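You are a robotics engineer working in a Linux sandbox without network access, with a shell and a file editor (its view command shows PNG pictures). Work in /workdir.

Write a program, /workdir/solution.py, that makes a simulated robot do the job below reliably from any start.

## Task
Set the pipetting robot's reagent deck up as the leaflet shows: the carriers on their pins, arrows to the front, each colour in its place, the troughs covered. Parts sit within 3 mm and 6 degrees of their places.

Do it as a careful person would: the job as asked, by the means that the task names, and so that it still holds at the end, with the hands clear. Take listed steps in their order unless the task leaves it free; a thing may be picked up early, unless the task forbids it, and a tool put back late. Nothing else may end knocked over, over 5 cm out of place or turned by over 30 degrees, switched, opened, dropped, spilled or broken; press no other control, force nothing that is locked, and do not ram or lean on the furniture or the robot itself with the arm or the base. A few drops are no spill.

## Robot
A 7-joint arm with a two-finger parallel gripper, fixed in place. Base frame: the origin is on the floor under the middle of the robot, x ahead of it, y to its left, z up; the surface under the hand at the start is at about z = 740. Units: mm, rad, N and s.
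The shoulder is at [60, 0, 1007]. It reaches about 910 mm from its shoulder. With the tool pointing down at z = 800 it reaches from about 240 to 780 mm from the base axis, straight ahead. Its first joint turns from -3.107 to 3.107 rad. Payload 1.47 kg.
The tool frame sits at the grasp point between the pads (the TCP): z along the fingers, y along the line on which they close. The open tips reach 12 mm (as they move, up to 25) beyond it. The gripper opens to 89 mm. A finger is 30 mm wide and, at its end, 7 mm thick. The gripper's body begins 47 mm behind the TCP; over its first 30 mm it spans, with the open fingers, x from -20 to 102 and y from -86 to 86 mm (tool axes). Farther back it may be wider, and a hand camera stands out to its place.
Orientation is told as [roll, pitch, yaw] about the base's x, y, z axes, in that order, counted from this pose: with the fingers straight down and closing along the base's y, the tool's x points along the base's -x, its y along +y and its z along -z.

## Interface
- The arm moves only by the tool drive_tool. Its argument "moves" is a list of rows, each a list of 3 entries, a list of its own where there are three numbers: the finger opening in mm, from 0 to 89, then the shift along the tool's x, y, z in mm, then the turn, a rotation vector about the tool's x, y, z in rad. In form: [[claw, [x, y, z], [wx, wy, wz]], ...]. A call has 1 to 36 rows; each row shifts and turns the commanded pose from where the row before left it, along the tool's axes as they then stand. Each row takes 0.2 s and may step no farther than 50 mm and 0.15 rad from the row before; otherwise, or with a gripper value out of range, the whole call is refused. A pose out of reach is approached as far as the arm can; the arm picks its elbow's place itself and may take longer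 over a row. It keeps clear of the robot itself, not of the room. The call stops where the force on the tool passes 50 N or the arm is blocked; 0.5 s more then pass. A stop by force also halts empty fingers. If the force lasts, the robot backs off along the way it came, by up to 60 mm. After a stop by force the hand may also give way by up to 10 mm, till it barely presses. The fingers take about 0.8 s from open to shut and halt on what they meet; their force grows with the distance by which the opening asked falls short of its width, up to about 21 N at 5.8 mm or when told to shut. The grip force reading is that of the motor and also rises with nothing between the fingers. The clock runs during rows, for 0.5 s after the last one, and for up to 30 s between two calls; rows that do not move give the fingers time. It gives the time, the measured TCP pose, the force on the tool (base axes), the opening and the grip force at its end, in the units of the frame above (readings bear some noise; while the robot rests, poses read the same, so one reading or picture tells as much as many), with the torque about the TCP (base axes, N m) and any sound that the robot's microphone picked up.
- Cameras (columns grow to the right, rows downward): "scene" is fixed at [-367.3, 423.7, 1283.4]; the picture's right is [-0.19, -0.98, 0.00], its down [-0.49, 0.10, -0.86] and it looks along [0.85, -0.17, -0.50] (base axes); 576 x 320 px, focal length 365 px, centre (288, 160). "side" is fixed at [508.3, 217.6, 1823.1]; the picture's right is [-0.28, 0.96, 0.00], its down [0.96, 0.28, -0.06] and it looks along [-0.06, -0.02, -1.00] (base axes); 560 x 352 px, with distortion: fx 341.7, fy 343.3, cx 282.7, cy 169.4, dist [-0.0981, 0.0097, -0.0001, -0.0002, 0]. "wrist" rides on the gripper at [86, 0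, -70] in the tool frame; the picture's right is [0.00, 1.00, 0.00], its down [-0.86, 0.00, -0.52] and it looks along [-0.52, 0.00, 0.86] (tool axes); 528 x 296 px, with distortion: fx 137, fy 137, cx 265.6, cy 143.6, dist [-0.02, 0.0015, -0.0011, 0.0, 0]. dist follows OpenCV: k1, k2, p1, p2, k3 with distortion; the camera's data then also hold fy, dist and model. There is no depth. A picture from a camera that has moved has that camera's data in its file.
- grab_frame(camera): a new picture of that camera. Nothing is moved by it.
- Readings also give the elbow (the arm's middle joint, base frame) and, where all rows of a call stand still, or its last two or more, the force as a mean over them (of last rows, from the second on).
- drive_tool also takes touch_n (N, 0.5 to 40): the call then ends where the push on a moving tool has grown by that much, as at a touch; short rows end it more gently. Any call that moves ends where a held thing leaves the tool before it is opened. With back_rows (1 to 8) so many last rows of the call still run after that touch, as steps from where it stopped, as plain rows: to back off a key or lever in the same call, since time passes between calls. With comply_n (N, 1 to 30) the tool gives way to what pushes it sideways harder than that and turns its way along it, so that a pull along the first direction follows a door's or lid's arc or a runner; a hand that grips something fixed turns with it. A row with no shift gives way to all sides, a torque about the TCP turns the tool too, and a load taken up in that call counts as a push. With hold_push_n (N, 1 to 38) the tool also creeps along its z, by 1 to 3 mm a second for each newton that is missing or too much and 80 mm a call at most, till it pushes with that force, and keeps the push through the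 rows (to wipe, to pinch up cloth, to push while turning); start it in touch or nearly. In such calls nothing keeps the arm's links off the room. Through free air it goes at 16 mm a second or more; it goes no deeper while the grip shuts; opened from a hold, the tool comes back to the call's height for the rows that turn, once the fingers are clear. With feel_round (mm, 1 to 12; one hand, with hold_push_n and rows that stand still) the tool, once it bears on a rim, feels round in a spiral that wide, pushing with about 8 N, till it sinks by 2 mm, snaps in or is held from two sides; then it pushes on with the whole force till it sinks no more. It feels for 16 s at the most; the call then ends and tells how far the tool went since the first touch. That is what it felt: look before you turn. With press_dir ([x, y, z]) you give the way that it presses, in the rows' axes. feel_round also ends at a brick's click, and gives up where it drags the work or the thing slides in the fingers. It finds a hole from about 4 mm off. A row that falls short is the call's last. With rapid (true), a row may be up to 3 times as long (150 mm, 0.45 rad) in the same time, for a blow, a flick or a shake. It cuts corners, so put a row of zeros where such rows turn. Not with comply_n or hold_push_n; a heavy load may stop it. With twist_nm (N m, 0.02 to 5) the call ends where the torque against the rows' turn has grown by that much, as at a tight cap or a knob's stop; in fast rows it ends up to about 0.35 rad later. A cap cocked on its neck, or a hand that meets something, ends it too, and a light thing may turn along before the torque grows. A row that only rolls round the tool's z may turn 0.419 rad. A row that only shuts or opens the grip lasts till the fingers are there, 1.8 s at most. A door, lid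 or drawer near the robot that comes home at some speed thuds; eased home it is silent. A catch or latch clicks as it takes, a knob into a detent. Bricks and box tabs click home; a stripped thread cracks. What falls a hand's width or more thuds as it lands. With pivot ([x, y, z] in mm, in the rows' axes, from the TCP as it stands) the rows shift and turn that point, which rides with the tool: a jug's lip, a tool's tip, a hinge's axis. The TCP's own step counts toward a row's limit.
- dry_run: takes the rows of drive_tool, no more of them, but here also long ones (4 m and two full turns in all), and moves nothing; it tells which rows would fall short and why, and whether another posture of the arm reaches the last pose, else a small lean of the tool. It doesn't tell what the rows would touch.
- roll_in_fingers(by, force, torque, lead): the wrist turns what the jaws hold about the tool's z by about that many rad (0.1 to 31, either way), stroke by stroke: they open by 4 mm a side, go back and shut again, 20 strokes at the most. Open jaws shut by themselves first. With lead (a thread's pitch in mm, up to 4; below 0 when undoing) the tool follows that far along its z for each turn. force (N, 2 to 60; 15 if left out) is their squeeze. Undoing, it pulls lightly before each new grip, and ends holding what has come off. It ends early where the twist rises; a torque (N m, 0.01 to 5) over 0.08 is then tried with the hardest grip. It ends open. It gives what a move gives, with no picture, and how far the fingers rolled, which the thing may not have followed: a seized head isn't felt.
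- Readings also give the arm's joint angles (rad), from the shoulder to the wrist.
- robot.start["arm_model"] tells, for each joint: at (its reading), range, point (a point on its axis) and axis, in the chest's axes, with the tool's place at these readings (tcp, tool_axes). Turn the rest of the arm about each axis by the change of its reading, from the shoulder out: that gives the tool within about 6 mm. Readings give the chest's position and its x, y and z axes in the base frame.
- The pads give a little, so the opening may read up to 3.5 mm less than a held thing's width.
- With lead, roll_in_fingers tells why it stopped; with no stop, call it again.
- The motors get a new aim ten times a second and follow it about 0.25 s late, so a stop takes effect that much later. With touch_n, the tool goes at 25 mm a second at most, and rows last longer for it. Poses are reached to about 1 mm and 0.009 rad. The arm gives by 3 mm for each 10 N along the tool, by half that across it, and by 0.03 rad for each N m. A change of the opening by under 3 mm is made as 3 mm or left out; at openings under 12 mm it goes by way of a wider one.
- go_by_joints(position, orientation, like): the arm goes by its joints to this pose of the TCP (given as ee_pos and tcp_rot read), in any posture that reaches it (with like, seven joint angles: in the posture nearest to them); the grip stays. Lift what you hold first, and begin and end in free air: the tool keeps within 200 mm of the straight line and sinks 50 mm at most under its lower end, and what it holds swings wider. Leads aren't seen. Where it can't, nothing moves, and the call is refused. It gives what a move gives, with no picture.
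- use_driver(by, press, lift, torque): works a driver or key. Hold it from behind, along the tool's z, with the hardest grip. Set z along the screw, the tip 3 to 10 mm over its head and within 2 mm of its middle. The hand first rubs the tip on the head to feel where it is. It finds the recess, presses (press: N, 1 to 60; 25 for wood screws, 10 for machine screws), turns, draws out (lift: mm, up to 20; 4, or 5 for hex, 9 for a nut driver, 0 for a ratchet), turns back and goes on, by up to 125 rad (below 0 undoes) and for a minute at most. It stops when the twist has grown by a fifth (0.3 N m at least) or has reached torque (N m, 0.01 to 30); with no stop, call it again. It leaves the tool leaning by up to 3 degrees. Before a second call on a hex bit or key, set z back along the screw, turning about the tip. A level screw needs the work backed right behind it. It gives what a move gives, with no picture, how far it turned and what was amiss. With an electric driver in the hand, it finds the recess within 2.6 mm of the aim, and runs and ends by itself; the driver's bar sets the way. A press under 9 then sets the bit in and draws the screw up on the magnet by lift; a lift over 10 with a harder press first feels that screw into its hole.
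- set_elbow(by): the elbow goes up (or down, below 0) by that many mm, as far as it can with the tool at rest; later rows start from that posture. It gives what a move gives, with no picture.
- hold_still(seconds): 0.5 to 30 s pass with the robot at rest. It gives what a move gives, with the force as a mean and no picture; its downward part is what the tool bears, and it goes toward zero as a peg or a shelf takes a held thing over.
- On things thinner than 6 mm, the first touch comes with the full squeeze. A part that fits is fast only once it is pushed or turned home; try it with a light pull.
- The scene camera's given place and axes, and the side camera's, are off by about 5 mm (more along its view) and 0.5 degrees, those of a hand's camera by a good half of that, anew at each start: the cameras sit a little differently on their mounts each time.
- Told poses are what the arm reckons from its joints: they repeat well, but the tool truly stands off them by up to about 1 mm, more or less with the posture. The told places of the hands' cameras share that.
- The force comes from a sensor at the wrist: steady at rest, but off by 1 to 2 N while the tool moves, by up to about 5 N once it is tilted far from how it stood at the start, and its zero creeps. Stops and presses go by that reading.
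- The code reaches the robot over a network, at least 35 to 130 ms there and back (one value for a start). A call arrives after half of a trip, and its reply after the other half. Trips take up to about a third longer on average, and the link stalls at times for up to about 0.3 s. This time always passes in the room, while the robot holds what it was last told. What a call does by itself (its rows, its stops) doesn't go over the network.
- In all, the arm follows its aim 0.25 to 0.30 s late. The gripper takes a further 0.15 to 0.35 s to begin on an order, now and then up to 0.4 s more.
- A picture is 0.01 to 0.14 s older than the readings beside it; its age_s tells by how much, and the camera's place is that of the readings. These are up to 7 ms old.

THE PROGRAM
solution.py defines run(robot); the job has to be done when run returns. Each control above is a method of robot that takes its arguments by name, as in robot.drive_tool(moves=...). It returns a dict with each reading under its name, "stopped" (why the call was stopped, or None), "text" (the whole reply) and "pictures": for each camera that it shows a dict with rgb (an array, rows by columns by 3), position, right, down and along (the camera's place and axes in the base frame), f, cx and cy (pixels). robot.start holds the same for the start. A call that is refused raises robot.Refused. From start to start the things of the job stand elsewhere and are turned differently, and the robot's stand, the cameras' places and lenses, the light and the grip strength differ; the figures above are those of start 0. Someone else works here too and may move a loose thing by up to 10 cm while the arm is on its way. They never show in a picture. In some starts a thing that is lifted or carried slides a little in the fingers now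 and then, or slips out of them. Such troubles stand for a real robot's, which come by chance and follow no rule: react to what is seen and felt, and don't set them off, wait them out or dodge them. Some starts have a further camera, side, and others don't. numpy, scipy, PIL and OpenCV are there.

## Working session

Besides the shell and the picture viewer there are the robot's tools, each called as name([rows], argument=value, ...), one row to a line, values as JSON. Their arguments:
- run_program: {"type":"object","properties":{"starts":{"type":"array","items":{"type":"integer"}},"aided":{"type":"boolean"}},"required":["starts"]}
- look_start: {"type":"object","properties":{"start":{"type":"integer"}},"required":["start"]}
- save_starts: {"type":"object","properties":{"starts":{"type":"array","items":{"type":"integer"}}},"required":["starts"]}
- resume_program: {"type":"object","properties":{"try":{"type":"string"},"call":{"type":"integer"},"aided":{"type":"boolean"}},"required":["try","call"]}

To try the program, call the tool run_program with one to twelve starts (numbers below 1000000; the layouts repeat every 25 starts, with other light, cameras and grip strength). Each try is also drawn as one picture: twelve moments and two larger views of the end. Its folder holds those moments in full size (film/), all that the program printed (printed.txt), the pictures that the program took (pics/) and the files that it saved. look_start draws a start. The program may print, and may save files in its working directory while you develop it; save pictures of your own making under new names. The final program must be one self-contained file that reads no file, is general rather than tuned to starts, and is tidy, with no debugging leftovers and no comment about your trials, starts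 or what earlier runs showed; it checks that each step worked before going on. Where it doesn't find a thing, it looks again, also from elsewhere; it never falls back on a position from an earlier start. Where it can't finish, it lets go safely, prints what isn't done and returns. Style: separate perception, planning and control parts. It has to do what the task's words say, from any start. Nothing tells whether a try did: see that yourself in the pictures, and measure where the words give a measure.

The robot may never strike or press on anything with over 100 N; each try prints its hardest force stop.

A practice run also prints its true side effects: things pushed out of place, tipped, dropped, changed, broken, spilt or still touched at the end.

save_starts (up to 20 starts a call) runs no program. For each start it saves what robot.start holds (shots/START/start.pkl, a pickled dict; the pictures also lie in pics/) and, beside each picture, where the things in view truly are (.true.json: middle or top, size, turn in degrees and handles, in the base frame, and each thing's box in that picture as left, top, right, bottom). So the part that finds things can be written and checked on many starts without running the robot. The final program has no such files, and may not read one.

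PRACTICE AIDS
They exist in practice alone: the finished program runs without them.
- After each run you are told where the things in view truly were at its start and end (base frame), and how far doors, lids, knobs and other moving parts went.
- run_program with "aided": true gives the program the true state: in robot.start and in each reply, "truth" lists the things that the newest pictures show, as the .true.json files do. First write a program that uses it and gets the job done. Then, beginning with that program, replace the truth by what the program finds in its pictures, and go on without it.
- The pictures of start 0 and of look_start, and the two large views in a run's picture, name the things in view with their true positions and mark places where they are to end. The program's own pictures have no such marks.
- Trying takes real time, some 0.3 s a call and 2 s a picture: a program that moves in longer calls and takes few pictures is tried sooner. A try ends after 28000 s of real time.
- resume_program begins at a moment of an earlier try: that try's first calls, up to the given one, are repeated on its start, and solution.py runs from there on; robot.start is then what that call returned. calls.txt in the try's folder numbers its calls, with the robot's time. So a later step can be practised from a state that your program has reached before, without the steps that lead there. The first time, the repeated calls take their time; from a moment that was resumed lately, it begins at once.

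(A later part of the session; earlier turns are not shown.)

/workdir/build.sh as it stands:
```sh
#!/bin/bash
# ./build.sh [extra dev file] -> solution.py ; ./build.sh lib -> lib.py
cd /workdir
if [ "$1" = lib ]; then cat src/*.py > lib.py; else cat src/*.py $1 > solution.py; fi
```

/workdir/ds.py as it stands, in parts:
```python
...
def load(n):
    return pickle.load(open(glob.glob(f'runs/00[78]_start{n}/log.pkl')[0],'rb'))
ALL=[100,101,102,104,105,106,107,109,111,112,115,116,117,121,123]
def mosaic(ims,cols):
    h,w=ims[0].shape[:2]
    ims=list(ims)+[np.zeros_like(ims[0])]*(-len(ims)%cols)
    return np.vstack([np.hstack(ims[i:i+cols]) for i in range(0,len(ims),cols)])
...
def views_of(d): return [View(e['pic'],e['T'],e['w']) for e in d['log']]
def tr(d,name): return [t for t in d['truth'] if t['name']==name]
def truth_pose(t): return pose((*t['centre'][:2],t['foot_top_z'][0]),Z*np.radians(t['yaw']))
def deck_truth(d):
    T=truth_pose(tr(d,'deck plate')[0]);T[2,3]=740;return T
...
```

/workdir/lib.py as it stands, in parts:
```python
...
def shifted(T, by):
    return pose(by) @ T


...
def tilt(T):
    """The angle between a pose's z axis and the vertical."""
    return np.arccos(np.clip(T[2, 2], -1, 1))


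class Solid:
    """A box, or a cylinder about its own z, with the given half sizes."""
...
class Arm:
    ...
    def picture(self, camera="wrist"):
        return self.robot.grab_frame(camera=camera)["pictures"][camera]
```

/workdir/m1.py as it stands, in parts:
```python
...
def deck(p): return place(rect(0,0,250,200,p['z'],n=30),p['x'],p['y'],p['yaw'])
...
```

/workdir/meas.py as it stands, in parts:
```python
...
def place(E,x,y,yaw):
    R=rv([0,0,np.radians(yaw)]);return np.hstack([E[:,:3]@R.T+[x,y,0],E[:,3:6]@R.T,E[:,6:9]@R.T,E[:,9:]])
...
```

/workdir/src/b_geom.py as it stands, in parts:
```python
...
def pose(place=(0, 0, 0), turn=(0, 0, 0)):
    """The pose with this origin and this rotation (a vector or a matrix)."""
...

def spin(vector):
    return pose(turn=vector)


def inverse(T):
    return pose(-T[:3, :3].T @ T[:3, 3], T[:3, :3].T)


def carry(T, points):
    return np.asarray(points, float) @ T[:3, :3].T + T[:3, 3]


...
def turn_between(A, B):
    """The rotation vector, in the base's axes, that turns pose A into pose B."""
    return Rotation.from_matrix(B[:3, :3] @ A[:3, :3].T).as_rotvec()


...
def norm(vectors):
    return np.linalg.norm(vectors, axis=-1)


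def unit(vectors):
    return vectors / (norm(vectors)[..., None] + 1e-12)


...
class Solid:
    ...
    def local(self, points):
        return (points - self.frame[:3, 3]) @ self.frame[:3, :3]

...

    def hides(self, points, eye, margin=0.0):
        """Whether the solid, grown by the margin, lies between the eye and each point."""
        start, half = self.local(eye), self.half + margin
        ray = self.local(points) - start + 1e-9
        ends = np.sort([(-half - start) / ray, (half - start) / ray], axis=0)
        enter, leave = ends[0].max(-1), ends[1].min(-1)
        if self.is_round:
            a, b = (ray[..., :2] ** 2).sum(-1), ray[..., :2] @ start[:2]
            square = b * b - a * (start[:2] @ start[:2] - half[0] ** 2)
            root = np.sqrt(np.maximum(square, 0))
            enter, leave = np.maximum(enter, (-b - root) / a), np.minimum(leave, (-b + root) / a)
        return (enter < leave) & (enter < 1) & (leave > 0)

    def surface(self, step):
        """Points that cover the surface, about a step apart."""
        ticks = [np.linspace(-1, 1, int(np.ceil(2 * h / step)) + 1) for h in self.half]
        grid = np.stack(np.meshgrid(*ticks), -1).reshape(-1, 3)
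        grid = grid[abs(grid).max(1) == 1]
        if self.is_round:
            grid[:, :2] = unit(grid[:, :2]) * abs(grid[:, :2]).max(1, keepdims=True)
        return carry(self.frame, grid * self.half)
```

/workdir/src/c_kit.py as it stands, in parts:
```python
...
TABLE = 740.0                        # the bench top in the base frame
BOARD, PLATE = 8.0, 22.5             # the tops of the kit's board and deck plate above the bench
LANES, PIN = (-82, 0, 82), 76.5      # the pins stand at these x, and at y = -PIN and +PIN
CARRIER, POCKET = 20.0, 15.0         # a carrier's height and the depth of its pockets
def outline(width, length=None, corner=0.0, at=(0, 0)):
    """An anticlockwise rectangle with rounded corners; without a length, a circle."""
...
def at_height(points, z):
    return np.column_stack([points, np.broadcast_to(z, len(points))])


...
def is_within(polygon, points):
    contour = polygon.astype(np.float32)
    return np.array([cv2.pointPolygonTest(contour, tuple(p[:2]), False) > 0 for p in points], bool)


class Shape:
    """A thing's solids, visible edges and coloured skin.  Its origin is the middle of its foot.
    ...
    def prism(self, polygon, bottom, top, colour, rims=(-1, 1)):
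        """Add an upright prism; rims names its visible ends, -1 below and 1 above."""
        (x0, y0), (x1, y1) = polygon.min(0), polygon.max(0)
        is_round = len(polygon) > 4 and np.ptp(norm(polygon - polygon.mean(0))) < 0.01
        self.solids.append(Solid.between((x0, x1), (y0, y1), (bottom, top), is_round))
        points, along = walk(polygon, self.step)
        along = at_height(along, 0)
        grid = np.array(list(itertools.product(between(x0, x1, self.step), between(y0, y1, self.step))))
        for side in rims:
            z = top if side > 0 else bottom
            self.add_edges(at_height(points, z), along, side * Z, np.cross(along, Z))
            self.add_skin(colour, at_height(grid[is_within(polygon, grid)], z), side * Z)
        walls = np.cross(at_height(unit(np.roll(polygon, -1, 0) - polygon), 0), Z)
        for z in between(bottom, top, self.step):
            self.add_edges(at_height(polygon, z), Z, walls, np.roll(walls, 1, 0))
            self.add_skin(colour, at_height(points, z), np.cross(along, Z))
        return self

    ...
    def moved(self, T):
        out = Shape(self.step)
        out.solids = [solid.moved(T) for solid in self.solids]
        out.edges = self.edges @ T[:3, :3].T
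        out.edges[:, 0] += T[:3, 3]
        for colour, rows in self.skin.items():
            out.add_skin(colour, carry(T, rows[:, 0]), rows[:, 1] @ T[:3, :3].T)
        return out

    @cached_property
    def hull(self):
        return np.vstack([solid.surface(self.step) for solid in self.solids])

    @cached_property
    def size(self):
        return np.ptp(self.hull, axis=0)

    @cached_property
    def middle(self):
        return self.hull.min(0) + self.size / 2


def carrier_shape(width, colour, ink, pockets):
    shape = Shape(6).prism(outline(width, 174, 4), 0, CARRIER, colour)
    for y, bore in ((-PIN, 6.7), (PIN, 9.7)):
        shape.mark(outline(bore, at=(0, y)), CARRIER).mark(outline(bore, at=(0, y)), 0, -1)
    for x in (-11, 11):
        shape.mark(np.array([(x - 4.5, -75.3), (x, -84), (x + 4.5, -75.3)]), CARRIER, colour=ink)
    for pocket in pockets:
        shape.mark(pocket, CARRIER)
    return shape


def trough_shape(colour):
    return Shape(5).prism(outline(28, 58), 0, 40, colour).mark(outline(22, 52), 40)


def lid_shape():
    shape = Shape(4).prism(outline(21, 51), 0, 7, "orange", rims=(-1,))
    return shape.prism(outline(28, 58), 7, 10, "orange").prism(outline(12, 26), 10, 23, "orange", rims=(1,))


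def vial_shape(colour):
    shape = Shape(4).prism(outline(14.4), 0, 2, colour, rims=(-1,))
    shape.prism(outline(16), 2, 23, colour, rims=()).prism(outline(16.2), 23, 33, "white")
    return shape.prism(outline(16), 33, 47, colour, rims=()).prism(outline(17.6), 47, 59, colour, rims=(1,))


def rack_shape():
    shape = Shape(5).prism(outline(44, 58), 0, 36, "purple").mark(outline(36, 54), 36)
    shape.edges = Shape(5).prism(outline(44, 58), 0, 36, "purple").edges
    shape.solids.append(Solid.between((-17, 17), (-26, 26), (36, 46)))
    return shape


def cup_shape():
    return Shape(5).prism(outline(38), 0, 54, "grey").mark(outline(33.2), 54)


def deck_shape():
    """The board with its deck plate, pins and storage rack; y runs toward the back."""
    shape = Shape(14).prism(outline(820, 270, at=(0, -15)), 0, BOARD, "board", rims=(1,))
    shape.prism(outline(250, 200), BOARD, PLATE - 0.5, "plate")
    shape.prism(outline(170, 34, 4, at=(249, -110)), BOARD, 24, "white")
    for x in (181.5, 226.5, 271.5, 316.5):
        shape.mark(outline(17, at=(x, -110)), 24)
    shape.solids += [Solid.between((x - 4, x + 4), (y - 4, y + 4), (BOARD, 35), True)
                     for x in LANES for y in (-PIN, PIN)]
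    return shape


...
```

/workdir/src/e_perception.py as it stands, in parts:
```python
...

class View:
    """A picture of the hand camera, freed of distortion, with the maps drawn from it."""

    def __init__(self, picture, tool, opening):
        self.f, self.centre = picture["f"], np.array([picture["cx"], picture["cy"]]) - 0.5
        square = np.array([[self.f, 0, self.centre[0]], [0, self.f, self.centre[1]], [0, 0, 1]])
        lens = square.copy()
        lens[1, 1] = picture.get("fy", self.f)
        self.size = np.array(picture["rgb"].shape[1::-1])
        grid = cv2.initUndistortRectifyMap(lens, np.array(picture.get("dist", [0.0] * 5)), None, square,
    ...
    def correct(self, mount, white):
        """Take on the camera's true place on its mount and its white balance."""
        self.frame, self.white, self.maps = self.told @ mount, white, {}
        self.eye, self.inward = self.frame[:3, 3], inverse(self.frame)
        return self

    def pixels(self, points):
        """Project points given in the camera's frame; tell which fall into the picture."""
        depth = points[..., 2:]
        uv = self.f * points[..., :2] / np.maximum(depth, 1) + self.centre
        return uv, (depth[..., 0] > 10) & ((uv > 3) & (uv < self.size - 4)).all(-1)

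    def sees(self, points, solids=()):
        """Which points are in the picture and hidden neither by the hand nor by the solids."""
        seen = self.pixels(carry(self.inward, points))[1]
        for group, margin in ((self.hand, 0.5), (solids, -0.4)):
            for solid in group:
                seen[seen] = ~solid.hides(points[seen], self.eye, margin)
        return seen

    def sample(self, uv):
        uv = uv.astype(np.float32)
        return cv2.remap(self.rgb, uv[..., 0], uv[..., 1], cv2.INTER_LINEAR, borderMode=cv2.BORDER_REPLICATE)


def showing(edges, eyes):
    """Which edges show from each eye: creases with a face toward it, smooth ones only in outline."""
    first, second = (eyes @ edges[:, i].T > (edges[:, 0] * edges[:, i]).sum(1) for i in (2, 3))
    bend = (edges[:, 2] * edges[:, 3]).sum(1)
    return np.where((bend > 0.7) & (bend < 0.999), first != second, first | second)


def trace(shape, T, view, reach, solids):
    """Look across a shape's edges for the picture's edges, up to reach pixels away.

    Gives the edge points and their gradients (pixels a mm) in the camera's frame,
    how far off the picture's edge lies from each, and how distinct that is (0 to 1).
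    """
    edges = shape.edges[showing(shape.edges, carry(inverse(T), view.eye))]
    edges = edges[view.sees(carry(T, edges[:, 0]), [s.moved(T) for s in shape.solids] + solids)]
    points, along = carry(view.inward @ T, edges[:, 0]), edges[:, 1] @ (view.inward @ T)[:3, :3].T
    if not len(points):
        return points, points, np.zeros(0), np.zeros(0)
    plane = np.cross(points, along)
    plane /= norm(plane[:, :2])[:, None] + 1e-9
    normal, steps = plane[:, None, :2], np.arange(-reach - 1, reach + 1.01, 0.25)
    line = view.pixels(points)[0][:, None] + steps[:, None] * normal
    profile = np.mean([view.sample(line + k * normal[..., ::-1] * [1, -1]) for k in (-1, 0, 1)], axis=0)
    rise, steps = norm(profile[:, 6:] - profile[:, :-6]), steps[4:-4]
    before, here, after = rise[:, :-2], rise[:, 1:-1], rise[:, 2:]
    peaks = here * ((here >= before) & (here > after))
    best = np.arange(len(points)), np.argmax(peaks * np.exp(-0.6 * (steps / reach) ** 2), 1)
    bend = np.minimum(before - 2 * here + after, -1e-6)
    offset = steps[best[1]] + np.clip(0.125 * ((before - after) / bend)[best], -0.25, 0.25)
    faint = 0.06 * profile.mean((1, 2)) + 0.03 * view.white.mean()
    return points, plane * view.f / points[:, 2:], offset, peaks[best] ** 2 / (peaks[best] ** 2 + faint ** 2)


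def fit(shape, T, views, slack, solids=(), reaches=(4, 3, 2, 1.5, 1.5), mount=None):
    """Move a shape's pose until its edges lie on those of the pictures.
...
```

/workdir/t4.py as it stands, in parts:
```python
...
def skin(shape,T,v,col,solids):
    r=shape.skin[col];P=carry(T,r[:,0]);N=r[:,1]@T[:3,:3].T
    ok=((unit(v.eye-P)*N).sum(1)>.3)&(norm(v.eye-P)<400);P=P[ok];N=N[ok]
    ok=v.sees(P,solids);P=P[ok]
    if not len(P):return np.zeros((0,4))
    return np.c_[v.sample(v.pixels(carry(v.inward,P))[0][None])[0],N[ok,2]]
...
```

```bash
cd /workdir && python - <<'E'
import re
s=open('src/b_geom.py').read()
old=s[s.index('    def hides('):s.index('    def surface(')]
new='''    def crossing(self, starts, ends, margin=0.0):
        """At which share of the way each line enters the solid, grown by the margin; inf if never."""
        start, half = self.local(starts), self.half + margin
        ray = self.local(ends) - start + 1e-9
        low, high = (-half - start) / ray, (half - start) / ray
        enter, leave = np.minimum(low, high).max(-1), np.maximum(low, high).min(-1)
        if self.is_round:
            a, b, c = ((u[..., :2] * v[..., :2]).sum(-1) for u, v in ((ray, ray), (ray, start), (start, start)))
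            root = np.sqrt(np.maximum(b * b - a * (c - half[0] ** 2), 0))
            enter, leave = np.maximum(enter, (-b - root) / a), np.minimum(leave, (-b + root) / a)
        return np.where((enter < leave) & (leave > 0), enter, np.inf)

'''
s=s.replace(old,new)
s=s.replace('''def spin(vector):''','''def poses(places, turns):
    """A stack of poses from rows of origins and rotation matrices."""
    out = np.tile(np.eye(4), (len(turns), 1, 1))
    out[:, :3, :3], out[:, :3, 3] = turns, places
    return out


def matrices(vectors):
    return Rotation.from_rotvec(vectors).as_matrix()


def spin(vector):''')
s=s.replace('''    return np.asarray(points, float) @ T[:3, :3].T + T[:3, 3]
''','''    """Points of a frame as they lie outside it; a stack of poses gives a stack of results."""
    points = np.asarray(points, float)
    origin = T[..., :3, 3] if points.ndim == 1 or T.ndim == 2 else T[:, None, :3, 3]
    return points @ np.swapaxes(T[..., :3, :3], -1, -2) + origin
''')
open('src/b_geom.py','w').write(s)

s=open('src/c_kit.py').read()
s=s.replace('''    @cached_property
    def size(self):''','''    @cached_property
    def corners(self):
        """Few points that still tell where the shape touches the ground."""
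        return np.vstack([solid.surface(max(12, self.size.max() / 8)) for solid in self.solids])

    @cached_property
    def size(self):''')
s=s.replace('''def deck_shape():
    """The board with its deck plate, pins and storage rack; y runs toward the back."""
    shape = Shape(14).prism(outline(820, 270, at=(0, -15)), 0, BOARD, "board", rims=(1,))
    shape.prism(outline(250, 200), BOARD, PLATE - 0.5, "plate")
    shape.prism(outline(170, 34, 4, at=(249, -110)), BOARD, 24, "white")
''','''def deck_shape(with_board):
    """The deck plate with its pins and the storage rack beside it; y runs toward the back."""
    shape = Shape(12)
    if with_board:
        shape.prism(outline(820, 270, at=(0, -15)), 0, BOARD, "board", rims=(1,))
    shape.prism(outline(250, 200), BOARD, PLATE - 0.5, "plate", rims=(1,))
    shape.prism(outline(170, 34, 4, at=(249, -110)), BOARD, 24, "white", rims=(1,))
''')
s=s.replace('''        for side in rims:
            z = top if side > 0 else bottom
''','''        for colour_below, rows in self.skin.items():
            self.skin[colour_below] = rows[~(is_within(polygon, rows[:, 0]) & (rows[:, 0, 2] == bottom))]
        for side in rims:
            z = top if side > 0 else bottom
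''')
s+='''

UPRIGHT, UPSIDE_DOWN = np.eye(4), spin(Y * np.pi)
ON_SIDE, ON_END = [spin(Y * np.pi / 2), spin(-Y * np.pi / 2)], [spin(X * np.pi / 2), spin(-X * np.pi / 2)]


@dataclass(eq=False)
class Part:
    """A loose part, and its place: on the deck or on the part that bears it."""
    name: str
    shape: Shape
    colour: str
    seat: tuple                     # where its foot belongs, in the frame of what bears it
    bearer: "Part" = None
    symmetry: int = 2               # how many turns about its z axis look alike; 0 if round
    pose: np.ndarray = None         # where it was last seen or put

    @property
    def stances(self):
        """The ways in which it can lie on a level top."""
        if self.symmetry == 0:
            return [UPRIGHT, UPSIDE_DOWN, ON_END[0]]
        return [UPRIGHT, UPSIDE_DOWN] + ON_SIDE[::self.symmetry] + ON_END[::self.symmetry]

    @property
    def solids(self):
        return [solid.moved(self.pose) for solid in self.shape.solids]


def leaflet_steps():
    """The parts in the order of the leaflet's steps, each with its place."""
    floor = CARRIER - POCKET
    troughs = {"white": -35, "brown": 35}
    vials = {"red": -54, "yellow": -18, "green": 18, "blue": 54}
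    rack_y, cup_y = -34, 40
    kinds = [("trough carrier", 40, "black", "white", [outline(29.3, 59.3, at=(0, y)) for y in troughs.values()]),
             ("vial carrier", 34, "white", "ink", [outline(17, at=(0, y)) for y in vials.values()]),
             ("tip carrier", 56, "teal", "white", [outline(45.3, 59.3, at=(0, rack_y)), outline(39, at=(0, cup_y))])]
    carriers = [Part(name, carrier_shape(width, colour, ink, pockets), colour, (x, 0, PLATE), None, 1)
                for x, (name, width, colour, ink, pockets) in zip(LANES, kinds)]
    troughs = [Part(f"{colour} trough", trough_shape(colour), colour, (0, y, floor), carriers[0])
               for colour, y in troughs.items()]
    lids = [Part(f"lid of the {trough.name}", lid_shape(), "orange", (0, 0, 33), trough) for trough in troughs]
    vials = [Part(f"{colour} vial", vial_shape(colour), colour, (0, y, floor), carriers[1], 0)
             for colour, y in vials.items()]
    return carriers + troughs + lids + vials + [
        Part("used tip cup", cup_shape(), "grey", (0, cup_y, floor), carriers[2], 0),
        Part("tip rack", rack_shape(), "purple", (0, rack_y, floor), carriers[2])]
'''
open('src/c_kit.py','w').write(s)

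s=open('src/e_perception.py').read()
s=s.replace("~solid.hides(points[seen], self.eye, margin)","solid.crossing(self.eye, points[seen], margin) >= 1")
s=s.replace('''class View:
''','''# Red less green and blue less green as shares of the sum, how far they spread, and the range
# of the brightness's logarithm, all with the deck plate as white.
COLOURS = {
    "black": (0, 0.01, 0.04, -3, -0.75), "ink": (0, -0.01, 0.06, -3, -0.15),
    "grey": (0, 0.005, 0.035, -1.3, -0.1), "plate": (0, 0, 0.06, -0.3, 0.35),
    "white": (0.015, -0.02, 0.035, -0.5, 2), "board": (-0.06, 0.08, 0.055, -1, -0.1),
    "teal": (-0.2, 0.01, 0.08, -1.6, 0.1), "orange": (0.26, -0.135, 0.075, -0.9, 1),
    "brown": (0.15, -0.085, 0.065, -2, -0.45), "red": (0.35, -0.015, 0.09, -1.5, 1),
    "yellow": (0.08, -0.26, 0.11, -1.3, 1), "green": (-0.24, -0.16, 0.11, -1.6, 1),
    "blue": (-0.1, 0.22, 0.08, -1.5, 1), "purple": (0.08, 0.2, 0.08, -1.4, 1)}


class View:
''')
s=s.replace('''    def sample(self, uv):''','''    @cached_property
    def is_open(self):
        """The pixels that the hand does not cover."""
        mask = np.ones(self.size[::-1], np.uint8)
        for solid in self.hand:
            uv = self.pixels(carry(inverse(self.told), solid.surface(100)))[0]
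            cv2.fillConvexPoly(mask, cv2.convexHull(uv.round().astype(np.int32)), 0)
        return cv2.erode(mask, np.ones((5, 5))) > 0

    def rays(self, uv):
        return at_height((uv - self.centre) / self.f, 1) @ self.frame[:3, :3].T

    def evidence(self, colour, blur):
        """How well each pixel fits a colour; for None, its edge strength along the doubled angle."""
        if (colour, blur) not in self.maps:
            if blur:
                spread = cv2.GaussianBlur(self.evidence(colour, 0), (0, 0), blur)
                if colour is None:
                    spread *= (0.4 + blur) / np.maximum(1, (0.4 + blur) * norm(spread))[..., None]
                self.maps[colour, blur] = spread
            else:
                self.maps[colour, blur] = self._colour_map(*COLOURS[colour]) if colour else self._edge_map()
        return self.maps[colour, blur]

    def _colour_map(self, red, blue, spread, darkest, brightest):
        r, g, b = cv2.split(np.maximum(cv2.GaussianBlur(self.rgb, (0, 0), 0.7), 0) / self.white)
        total = r + g + b + 0.15
        off = (((r - g) / total - red) ** 2 + ((b - g) / total - blue) ** 2) / spread ** 2
        light = np.log(total / 3)
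        off += ((light - np.clip(light, darkest, brightest)) / 0.15) ** 2
        return (1 / (1 + off ** 2)).astype(np.float32)

    def _edge_map(self):
        smooth = cv2.GaussianBlur(self.rgb, (0, 0), 0.9)
        across, down = (cv2.Sobel(smooth, -1, *order) / 4 for order in ((1, 0), (0, 1)))
        xx, yy, xy = ((a * b).sum(-1) for a, b in ((across, across), (down, down), (across, down)))
        scale = cv2.dilate(xx + yy, np.ones((3, 3))) + self.faint(smooth.mean(-1)) ** 2
        return (np.dstack([xx - yy, 2 * xy]) * (self.is_open / scale)[..., None]).astype(np.float32)

    def faint(self, brightness):
        """The contrast at which an edge counts by half."""
        return 0.06 * brightness + 0.03 * self.white.mean()

    def sample(self, uv):''')
s=s.replace('''    faint = 0.06 * profile.mean((1, 2)) + 0.03 * view.white.mean()
''','''    faint = view.faint(profile.mean((1, 2)))
''')
s+='''

def rate(shape, guesses, views, blur, thin=1):
    """Roughly how well each of many poses matches the pictures, by edges and by colour."""
    sums, counts = np.zeros((2, 2, len(guesses)))
    edges = shape.edges[np.random.default_rng(0).permutation(len(shape.edges))[::thin]]
    for view in views:
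        frames = view.inward @ guesses
        eyes = -np.einsum("nji,nj->ni", frames[:, :3, :3], frames[:, :3, 3])
        weight = np.minimum(1, 200 / norm(eyes - shape.middle)) ** 2
        layers = [(None, edges, showing(edges, eyes))]
        for colour, rows in shape.skin.items():
            rows = rows[::thin * (1 + len(rows) // 150)]
            layers.append((colour, rows, eyes @ rows[:, 1].T > (rows[:, 0] * rows[:, 1]).sum(1) + 30))
        for colour, rows, shown in layers:
            guess, row = np.nonzero(shown)
            points = carry(frames, rows[:, 0])[guess, row]
            uv, seen = view.pixels(points)
            column, line = np.rint(uv[seen]).astype(int).T
            guess, row, points = guess[seen], row[seen], points[seen]
            value, counted = view.evidence(colour, blur)[line, column], view.is_open[line, column]
            if colour is None:
                along = np.einsum("nij,nj->ni", frames[guess, :3, :3], rows[row, 1])
                x, y = unit(along[:, :2] - points[:, :2] * (along[:, 2:] / points[:, 2:])).T
                value = value[:, 0] * (y * y - x * x) - value[:, 1] * 2 * x * y
            sums[int(colour is None)] += weight * np.bincount(guess, value * counted, len(guesses))
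            counts[int(colour is None)] += weight * np.bincount(guess, counted, len(guesses))
    colour, edge = sums / (counts + 12 / thin)
    return colour * (edge + 0.15)


def judge(shape, T, views, solids=()):
    """How well one pose matches the pictures, 0 to 1, minding what hides it."""
    hiding, solids = [solid.moved(T) for solid in shape.solids] + list(solids), list(solids)
    sums, counts = np.zeros((2, 2))
    for view in views:
        weight = min(1, 200 / norm(view.eye - carry(T, shape.middle))) ** 2
        offset, distinct = trace(shape, T, view, 2, solids)[2:]
        sums[1] += weight * (distinct / (1 + (offset / 0.8) ** 4)).sum()
        counts[1] += weight * len(offset)
        for colour, rows in shape.skin.items():
            points = carry(T, rows[:, 0])
            points = points[(unit(view.eye - points) * (rows[:, 1] @ T[:3, :3].T)).sum(1) > 0.2]
            points = points[view.sees(points, hiding)]
            column, line = np.rint(view.pixels(carry(view.inward, points))[0]).astype(int).T
            sums[0] += weight * view.evidence(colour, 0)[line, column].sum()
            counts[0] += weight * len(points)
    return sums / (counts + 3)


def settle(shape, guesses, ground):
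    """Lower or lift poses until the shape rests on the ground."""
    corners = carry(guesses, shape.corners)
    guesses[:, 2, 3] += (ground(corners) - corners[..., 2]).max(1)
    return guesses


def propose(shape, colour, stances, views, ground, region, count, rng):
    """Poses that lay a level edge of the shape along an edge, near its colour, in a picture."""
    rays, weights = [], []
    for view in views:
        edge = view.evidence(None, 1)
        weight = norm(view.evidence(None, 0)) * norm(edge) * np.minimum(0.4, view.evidence(colour, 2)) ** 2
        line, column = np.nonzero(weight > 0.003)
        angle = np.arctan2(edge[line, column, 1], edge[line, column, 0]) / 2
        uv = np.stack([column, line], 1)
        ray, beside = view.rays(uv), view.rays(uv + np.stack([-np.sin(angle), np.cos(angle)], 1))
        way = (TABLE + 25 - view.eye[2]) / np.minimum(ray[:, 2], -1e-3)
        keep = region(view.eye + way[:, None] * ray)
        rays.append(np.stack(np.broadcast_arrays(view.eye, ray, np.cross(ray, beside)), 1)[keep])
        weights.append((weight[line, column] / np.maximum(way, 200))[keep])
    rays, weights = np.vstack(rays), np.concatenate(weights).astype(float)
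    if not len(rays):
        return np.zeros((0, 4, 4))
    guesses = []
    for stance in stances:
        lying = shape.moved(stance)
        level = lying.edges[(abs(lying.edges[:, 1, 2]) < 0.01) & (lying.edges[:, 2:, 2].max(1) > 0.4)]
        share = count // 2 if stance is stances[0] else count // (2 * len(stances) - 2)
        eye, ray, plane = rays[rng.choice(len(rays), share, p=weights / weights.sum())].transpose(1, 0, 2)
        point, along = level[rng.integers(len(level), size=share), :2].transpose(1, 0, 2)
        yaw = np.arctan2(plane[:, 0], -plane[:, 1]) - np.arctan2(along[:, 1], along[:, 0])
        turns = matrices(np.outer(yaw + np.pi * rng.integers(2, size=share), Z))
        origin = eye + ray * (TABLE + 25 - eye[:, 2:]) / ray[:, 2:]
        for _ in range(2):
            height = ground(origin) + point[:, 2] - lying.hull[:, 2].min()
            origin = eye + ray * ((height - eye[:, 2]) / ray[:, 2])[:, None] - np.einsum("nij,nj->ni", turns, point)
        guesses.append(poses(origin, turns) @ stance)
    guesses = np.vstack(guesses)
    return settle(shape, guesses[region(carry(guesses, shape.middle))], ground)


def search(shape, colour, stances, views, ground, region, count=4000, may_tilt=True):
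    """The few poses within a region that match the pictures best, by breeding good guesses."""
    rng = np.random.default_rng(count)
    guesses = propose(shape, colour, stances, views, ground, region, count, rng)
    if not len(guesses):
        return []
    lever = shape.size.max() / 2
    scores = rate(shape, guesses, views, 2.5, 3)
    for keep, scatter, blur, thin in ((80, 6, 2.5, 3), (40, 4, 2.5, 3), (24, 3, 1.5, 2), (12, 2, 1, 2), (8, 1.2, 1, 1)):
        guesses = guesses[np.argsort(-scores)[:keep]]
        brood = np.repeat(guesses, 24, 0)
        noise = rng.normal(size=(len(brood), 6)) * scatter * (np.arange(len(brood)) % 24 > 0)[:, None]
        noise[:, 3:5] *= 2 * may_tilt * (rng.random((len(brood), 1)) < 0.3)
        turns, middles = matrices(noise[:, 3:] / lever), carry(brood, shape.middle)
        brood = settle(shape, poses(middles + noise[:, :3], turns @ brood[:, :3, :3]) @ pose(-shape.middle), ground)
        scores = rate(shape, brood, views, blur, thin).reshape(-1, 24)
        guesses, scores = brood[scores.argmax(1) + 24 * np.arange(len(scores))], scores.max(1)
    return list(guesses[np.argsort(-scores)])
'''
open('src/e_perception.py','w').write(s)
E
./build.sh lib; cat > t5.py <<'E'
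from ds import *
import time
np.set_printoptions(precision=2,suppress=True,linewidth=160)
DK=deck_shape(True)
for n in ALL:
    d=load(n);V=views_of(d)[:1];T0=deck_truth(d);t=time.time()
    c=search(DK,'plate',[UPRIGHT],V,lambda p:np.full(p.shape[:-1],TABLE),lambda p:norm(p[...,:2])<900,3000,False)
    c=[fit(DK,T,V,[20,20,1,.002,.002,.1]) for T in c[:3]]
    print(n,round(time.time()-t,1),*[(np.r_[(inverse(T0)@T)[:2,3],turn_between(T0,T)[2]],judge(DK,T,V)) for T in c])
E
python t5.py
```

```text
100 0.5 (array([ 0.33, -0.38, -0.  ]), array([0.74, 0.8 ])) (array([ 0.33, -0.4 , -0.  ]), array([0.74, 0.81])) (array([ 0.34, -0.37, -0.  ]), array([0.74, 0.8 ]))
101 0.3 (array([ 1.79,  0.91, -0.  ]), array([0.73, 0.8 ])) (array([43.75,  0.9 ,  0.  ]), array([0.64, 0.59])) (array([43.63,  0.92,  0.  ]), array([0.64, 0.6 ]))
102 0.3 (array([-2.17, -0.12, -0.  ]), array([0.73, 0.83])) (array([-2.17, -0.12, -0.  ]), array([0.73, 0.83])) (array([-2.16, -0.12, -0.  ]), array([0.73, 0.83]))
104 0.3 (array([-4.08,  2.75,  0.  ]), array([0.73, 0.69])) (array([-14.15,   4.86,   0.  ]), array([0.7 , 0.65])) (array([-4.07,  2.76,  0.  ]), array([0.73, 0.69]))
105 0.4 (array([-0.96,  0.41, -0.  ]), array([0.73, 0.87])) (array([-0.96,  0.4 , -0.  ]), array([0.73, 0.87])) (array([-0.96,  0.41, -0.  ]), array([0.73, 0.87]))
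106 0.3 (array([ 0.66,  0.12, -0.01]), array([0.82, 0.67])) (array([ 0.67,  0.13, -0.01]), array([0.82, 0.67])) (array([ 0.65,  0.13, -0.01]), array([0.82, 0.67]))
107 0.4 (array([-0.7 ,  0.27,  0.  ]), array([0.61, 0.72])) (array([109.29,   0.34,   0.  ]), array([0.5, 0.5])) (array([ 9.57, 22.98, -0.09]), array([0.53, 0.33]))
109 0.4 (array([-0.64,  1.33,  0.01]), array([0.52, 0.78])) (array([-0.65,  1.32,  0.01]), array([0.52, 0.79])) (array([-0.66,  1.31,  0.01]), array([0.52, 0.78]))
111 0.3 (array([-6.32,  0.49,  0.  ]), array([0.6 , 0.78])) (array([-6.31,  0.48,  0.  ]), array([0.6 , 0.78])) (array([-6.33,  0.48,  0.  ]), array([0.6 , 0.78]))
112 0.3 (array([ 0.03, -0.68,  0.  ]), array([0.62, 0.82])) (array([ 0.04, -0.67,  0.  ]), array([0.62, 0.82])) (array([ 0.02, -0.67,  0.  ]), array([0.62, 0.82]))
115 0.4 (array([-2.53, -1.57,  0.  ]), array([0.77, 0.83])) (array([-2.53, -1.56,  0.  ]), array([0.77, 0.83])) (array([-2.53, -1.57,  0.  ]), array([0.77, 0.83]))
116 0.3 (array([-0.86, -1.46, -0.  ]), array([0.64, 0.76])) (array([-0.87, -1.45, -0.  ]), array([0.64, 0.76])) (array([-0.86, -1.46, -0.  ]), array([0.64, 0.76]))
117 0.3 (array([ 4.99, -1.27, -0.  ]), array([0.76, 0.71])) (array([ 5.01, -1.29, -0.  ]), array([0.76, 0.71])) (array([15.61, -1.57, -0.  ]), array([0.74, 0.51]))
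121 0.4 (array([-3.22,  2.  ,  0.01]), array([0.72, 0.83])) (array([33.42,  2.39,  0.01]), array([0.64, 0.61])) (array([-35.15,   1.79,   0.01]), array([0.62, 0.58]))
123 0.3 (array([ 1.39,  1.65, -0.  ]), array([0.69, 0.8 ])) (array([ 1.39,  1.67, -0.  ]), array([0.69, 0.8 ])) (array([ 9.87,  1.62, -0.  ]), array([0.67, 0.64]))
```

```bash
cd /workdir && cat >> src/e_perception.py <<'E'


class Relief:
    """A map of heights over the bench in 1 mm cells, laid along the deck's axes."""

    CORNER, CELLS = np.array([-750, -450]), np.array([1500, 1000])

    def __init__(self, deck, heights=None):
        self.deck = deck
        self.heights = np.full(self.CELLS, TABLE, np.float32) if heights is None else heights

    def cells(self, points):
        spots = (points[..., :2] - self.deck[:2, 3]) @ self.deck[:2, :2] - self.CORNER
        return np.clip(np.rint(spots).astype(int), 0, self.CELLS - 1)

    def __call__(self, points):
        cells = self.cells(points)
        return self.heights[cells[..., 0], cells[..., 1]]

    def plus(self, solids):
        heights = self.heights.copy()
        for solid in solids:
            cells = self.cells(Solid(solid.frame, solid.half).surface(1e4))
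            (x0, y0), (x1, y1) = cells.min(0), cells.max(0) + 1
            floor = carry(self.deck, at_height(np.mgrid[x0:x1, y0:y1].reshape(2, -1).T + self.CORNER, 0))
            top = floor[:, 2] + 500 * (1 - solid.crossing(floor + 500 * Z, floor))
            heights[x0:x1, y0:y1] = np.maximum(heights[x0:x1, y0:y1], top.reshape(x1 - x0, -1))
        return Relief(self.deck, heights)

    def widened(self, by):
        """The map with everything on it grown sideways, or shrunk if by is below zero."""
        disc = cv2.getStructuringElement(cv2.MORPH_ELLIPSE, (2 * abs(by) + 1,) * 2)
        return Relief(self.deck, (cv2.dilate if by > 0 else cv2.erode)(self.heights, disc))


def level(part, T):
    """The nearest pose in which the part lies flat, and the angle that it is off that."""
    ups = [stance[2, :3] for stance in [UPRIGHT, UPSIDE_DOWN] + ON_SIDE + ON_END]
    if part.symmetry == 0:
        ups[2:] = [unit(T[2, :3] * [1, 1, 0])]
    up = T[:3, :3] @ max(ups, key=lambda up: up @ T[2, :3])
    middle, angle = carry(T, part.shape.middle), np.arccos(min(1, up[2]))
    return pose(middle, unit(np.cross(up, Z)) * angle) @ shifted(T, -middle), angle


def refine(part, T, views, solids, reaches=(4, 3, 2, 1.5)):
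    """Fit a part's pose; one that comes out nearly level is taken to be level."""
    T = fit(part.shape, T, views, [5, 5, 5, 0.15, 0.15, 0.15 * bool(part.symmetry)], solids, reaches)
    flat, angle = level(part, T)
    if angle * part.shape.size.max() < 3.5:
        T = fit(part.shape, flat, views, np.r_[5, 5, 5, 0.1 * abs(flat[2, :3])], solids, (1.5, 1.5))
    return T
E
./build.sh lib; cat >> ds.py <<'E'
NAMES={'trough carrier':'trough carrier','vial carrier':'vial carrier','tip carrier':'tip carrier','trough':'reagent trough','lid':'trough lid','vial':'dye vial','cup':'used tip cup','rack':'pipette tip rack'}
def kind(name):
    if name.startswith('lid'): return 'trough lid'
    return NAMES.get(name) or NAMES[name.split()[-1]]
def error(part,T,truth):
    c=carry(T,part.shape.middle)
    t=min([t for t in truth if t['name']==kind(part.name)],key=lambda t:norm(c-t['centre']))
    per={0:1e-9,1:360,2:180}[part.symmetry]
    dy=(np.degrees(np.arctan2(T[1,0],T[0,0]))-t['yaw']+per/2)%per-per/2
    return c-t['centre'],dy,np.degrees(tilt(T))-t['tilt'],t
E
cat > t6.py <<'E'
from ds import *
import time,sys
np.set_printoptions(precision=2,suppress=True,linewidth=160)
DK=deck_shape(True);cal=pickle.load(open('cal.pkl','rb'))
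for n in map(int,sys.argv[1:]) if len(sys.argv)>1 else ALL:
    d=load(n);V=views_of(d);D,m,white=cal[n];D=pose((*D[:2,3],740),Z*np.arctan2(D[1,0],D[0,0]))
    for v in V:v.correct(m,white)
    V=[V[i] for i in(1,6,7,9,10,11,12,13)]
    fixed=DK.moved(D).solids;R0=Relief(D).plus(fixed)
    region=lambda p:(lambda q:(abs(q[...,0])<500)&(q[...,1]>-220)&(q[...,1]<330))(carry(inverse(D),p))
    parts=leaflet_steps();order=sorted(parts,key=lambda p:(p.colour in('black','white','grey','brown'),-p.shape.size.prod()))
    t0=time.time();line=[]
    for p in order:
        others=[s for q in parts if q.pose is not None for s in q.solids]
        G=R0.plus(others).widened(-2);t=time.time()
        c=search(p.shape,p.colour,p.stances,V,G,region)[:4]
        c=[refine(p,T,V,fixed+others) for T in c]
        sc=[judge(p.shape,T,V,fixed+others) for T in c]
        i=np.argmax([s.prod() for s in sc]);T=c[i];s=sc[i]
        if p.symmetry==1:
            T2=refine(p,T@spin(Z*np.pi),V,fixed+others);s2=judge(p.shape,T2,V,fixed+others)
            if s2.prod()>s.prod():T,s=T2,s2
        p.pose=T;e,dy,dt,t_=error(p,T,d['truth'])
        line.append(f'{s[0]:.2f}/{s[1]:.2f}')
        if norm(e)>2.5 or abs(dy)>3 or abs(dt)>3: print('   ',p.name,e,round(dy),round(dt),t_['tilt'],s,i)
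    print(n,round(time.time()-t0),*line,flush=True)
print([p.name for p in order])
E
export OMP_NUM_THREADS=1 OPENBLAS_NUM_THREADS=1; python t6.py 100 101 109
```

```text
    tip carrier [ 0.28  1.31 -1.46] 180 180 0 [0.88 0.84] 0
    yellow vial [ 1.5  -0.63  3.  ] 0 0 0 [0.66 0.83] 2
    trough carrier [135.53  38.04  27.14] -150 93 0 [0.87 0.62] 2
100 19 0.88/0.84 0.83/0.61 0.75/0.79 0.70/0.76 0.56/0.73 0.66/0.83 0.59/0.67 0.60/0.67 0.87/0.62 0.85/0.89 0.88/0.82 0.84/0.74 0.76/0.78
    tip carrier [-1.57  0.39  0.42] -180 180 0 [0.95 0.85] 0
    tip rack [ 0.24  2.83 -2.92] 0 6 0 [0.72 0.75] 3
    green vial [ 0.46  0.46 -0.96] 0 6 89 [0.76 0.72] 0
    trough carrier [-2.28 -0.68  1.21] 0 0 0 [0.83 0.77] 1
    vial carrier [-1.98 -0.18  1.19] -180 180 0 [0.93 0.95] 2
    used tip cup [-0.12 -0.37 -0.84] 0 4 0 [0.93 0.59] 1
101 20 0.95/0.85 0.72/0.75 0.93/0.87 0.69/0.79 0.53/0.73 0.75/0.77 0.76/0.72 0.60/0.76 0.83/0.77 0.93/0.95 0.93/0.59 0.94/0.80 0.70/0.72
    tip carrier [ 0.01  0.88 -2.28] -180 180 0 [0.89 0.91] 0
    tip rack [ 0.59  0.9  -2.39] 1 0 0 [0.51 0.62] 0
    lid of the brown trough [1.79 0.42 1.47] -3 9 0 [0.75 0.62] 3
    red vial [-0.02 -1.25 -0.9 ] 0 3 0 [0.56 0.79] 3
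    trough carrier [ 375.29 -229.46   -8.59] 89 99 0 [0.88 0.73] 0
109 19 0.89/0.91 0.51/0.62 0.77/0.85 0.75/0.62 0.56/0.79 0.65/0.85 0.60/0.73 0.62/0.76 0.88/0.73 0.92/0.94 0.80/0.79 0.90/0.91 0.73/0.84
['tip carrier', 'tip rack', 'lid of the white trough', 'lid of the brown trough', 'red vial', 'yellow vial', 'green vial', 'blue vial', 'trough carrier', 'vial carrier', 'used tip cup', 'white trough', 'brown trough']
```

```bash
cd /workdir && python - <<'E'
s=open('src/e_perception.py').read()
s=s.replace('''            sums[int(colour is None)] += weight * np.bincount(guess, value * counted, len(guesses))
            counts[int(colour is None)] += weight * np.bincount(guess, counted, len(guesses))
    colour, edge = sums / (counts + 12 / thin)
    return colour * (edge + 0.15)
''','''            sums[int(colour is None)] += weight * np.bincount(guess, value * counted, len(guesses))
            counts[int(colour is None)] += weight * np.bincount(guess, counted, len(guesses))
        shown_edges += weight * layers[0][2].sum(1)
        weights += weight
    colour, edge = sums / (counts + 12 / thin)
    return colour * (edge - 0.1) * np.sqrt(shown_edges / weights)
''')
s=s.replace('''    sums, counts = np.zeros((2, 2, len(guesses)))
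''','''    sums, counts, (shown_edges, weights) = np.zeros((3, 2, len(guesses)))
''')
s=s.replace('''    return sums / (counts + 3)
''','''        shown += weight * showing(shape.edges, carry(inverse(T), view.eye)).sum()
        weights += weight
    colour, edge = sums / (counts + 3)
    return np.array([colour, edge, colour * (edge - 0.35) * shown / weights])
''').replace('''    sums, counts = np.zeros((2, 2))
''','''    sums, counts, (shown, weights) = np.zeros((3, 2))
''')
open('src/e_perception.py','w').write(s)
s=open('t6.py').read()
s=s.replace("s.prod() for s in sc","s[2] for s in sc").replace("s2.prod()>s.prod()","s2[2]>s[2]")
open('t6.py','w').write(s)
E
./build.sh lib; export OMP_NUM_THREADS=1 OPENBLAS_NUM_THREADS=1; python t6.py 100 101 102 104 105 106 107 109 > o1.txt & python t6.py 111 112 115 116 117 121 123 >o2.txt; wait; cat o1.txt o2.txt
```

```text
    yellow vial [ 1.5  -0.64  3.03] 0 0 0 [ 0.68  0.82 21.99] 3
    trough carrier [193.22 -17.84  19.43] -19 93 0 [ 0.9   0.58 38.69] 2
100 19 0.90/0.86 0.83/0.61 0.75/0.79 0.70/0.77 0.56/0.72 0.68/0.82 0.59/0.68 0.59/0.68 0.90/0.58 0.85/0.89 0.88/0.82 0.84/0.74 0.76/0.77
    tip rack [ 0.28  2.95 -3.28] 0 6 0 [ 0.72  0.75 22.38] 0
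    green vial [ 0.49  0.55 -0.85] 0 6 89 [ 0.76  0.73 19.99] 3
    trough carrier [-2.28 -0.68  1.21] 0 0 0 [ 0.83  0.77 66.33] 0
    used tip cup [ 0.11 -0.1  -0.92] 0 5 0 [ 0.93  0.59 17.96] 3
101 20 0.96/0.88 0.72/0.75 0.93/0.87 0.68/0.80 0.53/0.73 0.75/0.77 0.76/0.73 0.61/0.76 0.83/0.77 0.97/0.94 0.93/0.59 0.94/0.80 0.70/0.72
    trough carrier [ 329.98 -221.32   22.01] 97 99 0 [ 0.81  0.77 53.08] 0
102 20 0.93/0.87 0.80/0.72 0.68/0.74 0.71/0.81 0.47/0.81 0.73/0.77 0.63/0.71 0.55/0.74 0.81/0.77 0.94/0.89 0.86/0.69 0.93/0.88 0.73/0.78
    lid of the brown trough [2.01 2.68 0.48] -1 -4 13 [ 0.59  0.68 22.39] 1
    red vial [-0.76  2.83  0.76] 0 8 0 [ 0.68  0.68 15.17] 3
    trough carrier [ 352.8  -174.6    -7.11] -68 98 0 [ 0.83  0.68 41.97] 2
    used tip cup [-0.13  0.02 -0.92] 0 4 0 [ 0.83  0.59 15.72] 2
104 18 0.89/0.85 0.78/0.70 0.64/0.78 0.59/0.68 0.68/0.68 0.58/0.81 0.58/0.75 0.53/0.79 0.83/0.68 0.93/0.92 0.83/0.59 0.85/0.87 0.74/0.81
    tip rack [-1.08 -0.37  1.69] 0 6 0 [ 0.78  0.75 24.46] 3
    red vial [-0.13 -1.19  2.52] 0 0 0 [ 0.54  0.81 16.64] 2
105 19 0.91/0.95 0.78/0.75 0.73/0.78 0.48/0.72 0.54/0.81 0.73/0.80 0.62/0.75 0.60/0.81 0.74/0.86 0.96/0.97 0.82/0.75 0.86/0.87 0.78/0.84
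    tip rack [ 3.77  0.24 -0.78] 1 7 0 [ 0.69  0.73 20.69] 1
    trough carrier [ 125.8 -367.1   20.6] -87 98 0 [ 0.81  0.61 37.38] 0
106 19 0.94/0.89 0.69/0.73 0.75/0.80 0.73/0.79 0.48/0.74 0.70/0.72 0.53/0.71 0.54/0.73 0.81/0.61 0.97/0.91 0.87/0.67 0.85/0.84 0.76/0.74
    lid of the brown trough [-0.82 -1.31  3.5 ] 0 0 0 [ 0.88  0.81 46.37] 2
    trough carrier [ 126.17 -378.9    16.31] 132 98 0 [ 0.76  0.77 49.02] 3
107 19 0.89/0.89 0.88/0.58 0.70/0.72 0.88/0.81 0.44/0.74 0.63/0.71 0.59/0.69 0.55/0.71 0.76/0.77 0.93/0.88 0.84/0.62 0.86/0.80 0.70/0.79
    tip rack [ 0.58  0.86 -2.38] 1 0 0 [ 0.51  0.62 10.38] 0
    lid of the brown trough [1.48 0.31 0.3 ] -2 7 0 [ 0.77  0.67 28.06] 1
    red vial [ 0.03 -1.07 -0.58] 0 4 0 [ 0.56  0.79 17.15] 0
    trough carrier [ 353.39 -207.59   -9.27] 86 98 0 [ 0.89  0.69 49.2 ] 2
109 18 0.92/0.93 0.51/0.62 0.77/0.85 0.77/0.67 0.56/0.79 0.67/0.85 0.60/0.73 0.62/0.76 0.89/0.69 0.92/0.94 0.80/0.78 0.90/0.91 0.73/0.84
['tip carrier', 'tip rack', 'lid of the white trough', 'lid of the brown trough', 'red vial', 'yellow vial', 'green vial', 'blue vial', 'trough carrier', 'vial carrier', 'used tip cup', 'white trough', 'brown trough']
    green vial [ 4.05 -1.96  0.48] 0 8 0 [ 0.68  0.85 23.04] 3
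    trough carrier [ 368.3  -191.25   21.78] -92 98 0 [ 0.76  0.8  52.59] 3
111 19 0.90/0.89 0.81/0.66 0.66/0.81 0.67/0.81 0.50/0.75 0.67/0.81 0.68/0.85 0.65/0.70 0.76/0.80 0.93/0.93 0.94/0.64 0.89/0.86 0.73/0.77
    blue vial [1.49 1.07 1.79] 0 0 0 [ 0.49  0.76 14.04] 1
    trough carrier [ 364.81 -213.24    0.5 ] -86 98 0 [ 0.86  0.69 44.57] 1
    used tip cup [ 0.37  1.79 -1.47] 0 4 15 [ 0.92  0.66 21.34] 0
112 19 0.86/0.89 0.82/0.70 0.70/0.83 0.64/0.69 0.48/0.78 0.64/0.76 0.58/0.68 0.49/0.76 0.86/0.69 0.91/0.91 0.92/0.66 0.88/0.84 0.70/0.74
    red vial [-7.7  10.75  0.45] 0 22 0 [ 0.52  0.72 13.18] 3
    trough carrier [ 312.44 -212.26   24.1 ] -58 96 0 [ 0.62  0.65 30.73] 0
115 19 0.92/0.79 0.86/0.60 0.83/0.83 0.73/0.77 0.52/0.72 0.68/0.82 0.57/0.65 0.55/0.71 0.62/0.65 0.91/0.87 0.83/0.67 0.85/0.72 0.64/0.73
    yellow vial [ 0.74 -0.67  2.8 ] 0 0 0 [ 0.73  0.84 24.41] 2
    trough carrier [ 309.46 -125.27   -6.2 ] -93 98 0 [ 0.92  0.66 42.8 ] 2
116 19 0.91/0.93 0.84/0.73 0.71/0.85 0.65/0.70 0.54/0.80 0.73/0.84 0.62/0.78 0.68/0.78 0.92/0.66 0.91/0.96 0.94/0.72 0.91/0.88 0.77/0.79
    tip rack [-457.06 -121.2    20.82] 21 38 0 [0.02 0.41 0.09] 1
    blue vial [-36.83 -57.33   8.14] 0 99 0 [0.13 0.35 0.03] 0
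    trough carrier [ 406.94 -235.37    6.2 ] -83 -81 180 [ 0.81  0.64 35.02] 3
    vial carrier [ 0.71 -1.44 -2.18] 0 0 0 [ 0.95  0.75 61.74] 0
    used tip cup [-26.16 447.67  34.49] 0 -1 15 [0.78 0.46 6.52] 0
117 19 0.87/0.79 0.02/0.41 0.80/0.73 0.65/0.75 0.48/0.63 0.57/0.69 0.51/0.65 0.13/0.35 0.81/0.64 0.95/0.75 0.78/0.46 0.90/0.74 0.72/0.68
    tip rack [ 1.22 -3.04 -3.51] 0 10 0 [ 0.71  0.54 10.92] 1
    yellow vial [2.94 0.28 1.87] 0 0 0 [ 0.7   0.75 19.12] 3
    green vial [ 1.78  0.17 -1.04] 0 6 89 [ 0.72  0.68 16.53] 1
    trough carrier [  85.   -322.65   21.01] -6 92 0 [ 0.82  0.52 26.45] 2
121 19 0.93/0.86 0.71/0.54 0.68/0.75 0.74/0.61 0.48/0.72 0.70/0.75 0.72/0.68 0.59/0.67 0.82/0.52 0.91/0.88 0.88/0.61 0.80/0.73 0.75/0.75
    green vial [ 0.33 -1.4   0.33] 0 4 0 [ 0.6   0.74 15.94] 3
    trough carrier [  79.25 -201.23    5.93] 0 90 0 [ 0.83  0.51 25.81] 3
123 19 0.91/0.90 0.83/0.70 0.66/0.80 0.69/0.78 0.57/0.76 0.77/0.76 0.60/0.74 0.67/0.74 0.83/0.51 0.93/0.92 0.86/0.73 0.83/0.84 0.66/0.72
['tip carrier', 'tip rack', 'lid of the white trough', 'lid of the brown trough', 'red vial', 'yellow vial', 'green vial', 'blue vial', 'trough carrier', 'vial carrier', 'used tip cup', 'white trough', 'brown trough']
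```

```bash
cd /workdir && cat > t7.py <<'E'
from ds import *
import time,sys
np.set_printoptions(precision=2,suppress=True,linewidth=160)
DK=deck_shape(True);cal=pickle.load(open('cal.pkl','rb'));ims=[]
for n in map(int,sys.argv[1:]) if len(sys.argv)>1 else ALL:
    d=load(n);V=views_of(d);D,m,white=cal[n];D=pose((*D[:2,3],740),Z*np.arctan2(D[1,0],D[0,0]))
    for v in V:v.correct(m,white)
    V=[V[i] for i in(1,6,7,8,9,10,11,12,13)]
    fixed=DK.moved(D).solids;G=Relief(D).plus(fixed).widened(-2)
    region=lambda p:(lambda q:(abs(q[...,0])<500)&(q[...,1]>-220)&(q[...,1]<330))(carry(inverse(D),p))
    p=leaflet_steps()[0];t=tr(d,'trough carrier')[0];T=truth_pose(t)
    if t['tilt']>90:T=shifted(T@UPSIDE_DOWN,20*Z)
    T=refine(p,T,V,fixed)
    g=propose(p.shape,p.colour,p.stances,V,G,region,4000,np.random.default_rng(0))
    s=rate(p.shape,g,V,2.5,3);near=(norm(g[:,:3,3]-T[:3,3])<25)&(abs(g[:,:3,1]@T[:3,1])>.98)&(g[:,2,2]*T[2,2]>.9)
    print(n,'true',[rate(p.shape,T[None],V,b,k)[0].round(2) for b,k in((2.5,3),(1.5,2),(1,1))],judge(p.shape,T,V,fixed),'top',np.sort(s)[[-1,-10,-80]],'near',near.sum(),np.sort(s[near])[::-1][:3],
      'found',[rate(p.shape,c[None],V,1)[0].round(2) for c in search(p.shape,p.colour,p.stances,V,G,region)[:2]])
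    if n in(109,117):
        v=V[1];ims+=[np.clip(norm(v.evidence(None,b))*255,0,255).astype(np.uint8) for b in(1,2.5)]+[(v.evidence('black',1)*255).astype(np.uint8)]
if ims:cv2.imwrite('v/a.png',mosaic(ims,3))
E
export OMP_NUM_THREADS=1 OPENBLAS_NUM_THREADS=1; python t7.py 100 102 106 109 115 117 121 123
```

```text
100 true [np.float64(2.7), np.float64(3.64), np.float64(4.56)] [ 0.82  0.77 63.66] top [3.2  2.46 1.1 ] near 17 [1.71 1.64 1.61] found [np.float64(5.97), np.float64(5.66)]
102 true [np.float64(2.64), np.float64(3.39), np.float64(4.65)] [ 0.8   0.84 68.16] top [3.27 2.08 1.04] near 12 [2.25 1.6  1.31] found [np.float64(5.25), np.float64(5.15)]
106 true [np.float64(2.88), np.float64(3.64), np.float64(4.68)] [ 0.81  0.77 60.88] top [3.13 2.4  1.16] near 24 [2.59 2.46 2.4 ] found [np.float64(5.25), np.float64(5.23)]
109 true [np.float64(2.43), np.float64(3.16), np.float64(4.07)] [ 0.76  0.83 65.88] top [3.14 1.69 0.91] near 28 [2.3  1.61 1.47] found [np.float64(5.67), np.float64(5.44)]
115 true [np.float64(2.89), np.float64(4.07), np.float64(5.05)] [ 0.85  0.84 79.22] top [3.6  2.59 1.22] near 22 [2.78 2.62 2.45] found [np.float64(4.97), np.float64(4.88)]
117 true [np.float64(2.72), np.float64(3.56), np.float64(3.98)] [ 0.93  0.48 14.86] top [2.94 2.37 1.11] near 1 [0.88] found [np.float64(4.82), np.float64(4.42)]
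121 true [np.float64(2.94), np.float64(4.04), np.float64(5.01)] [ 0.83  0.78 68.77] top [2.93 2.35 1.11] near 18 [2.08 1.58 1.43] found [np.float64(5.06), np.float64(4.91)]
123 true [np.float64(2.76), np.float64(3.83), np.float64(4.77)] [ 0.8   0.82 67.42] top [3.02 2.55 1.12] near 24 [2.35 2.27 2.21] found [np.float64(5.49), np.float64(5.01)]
```

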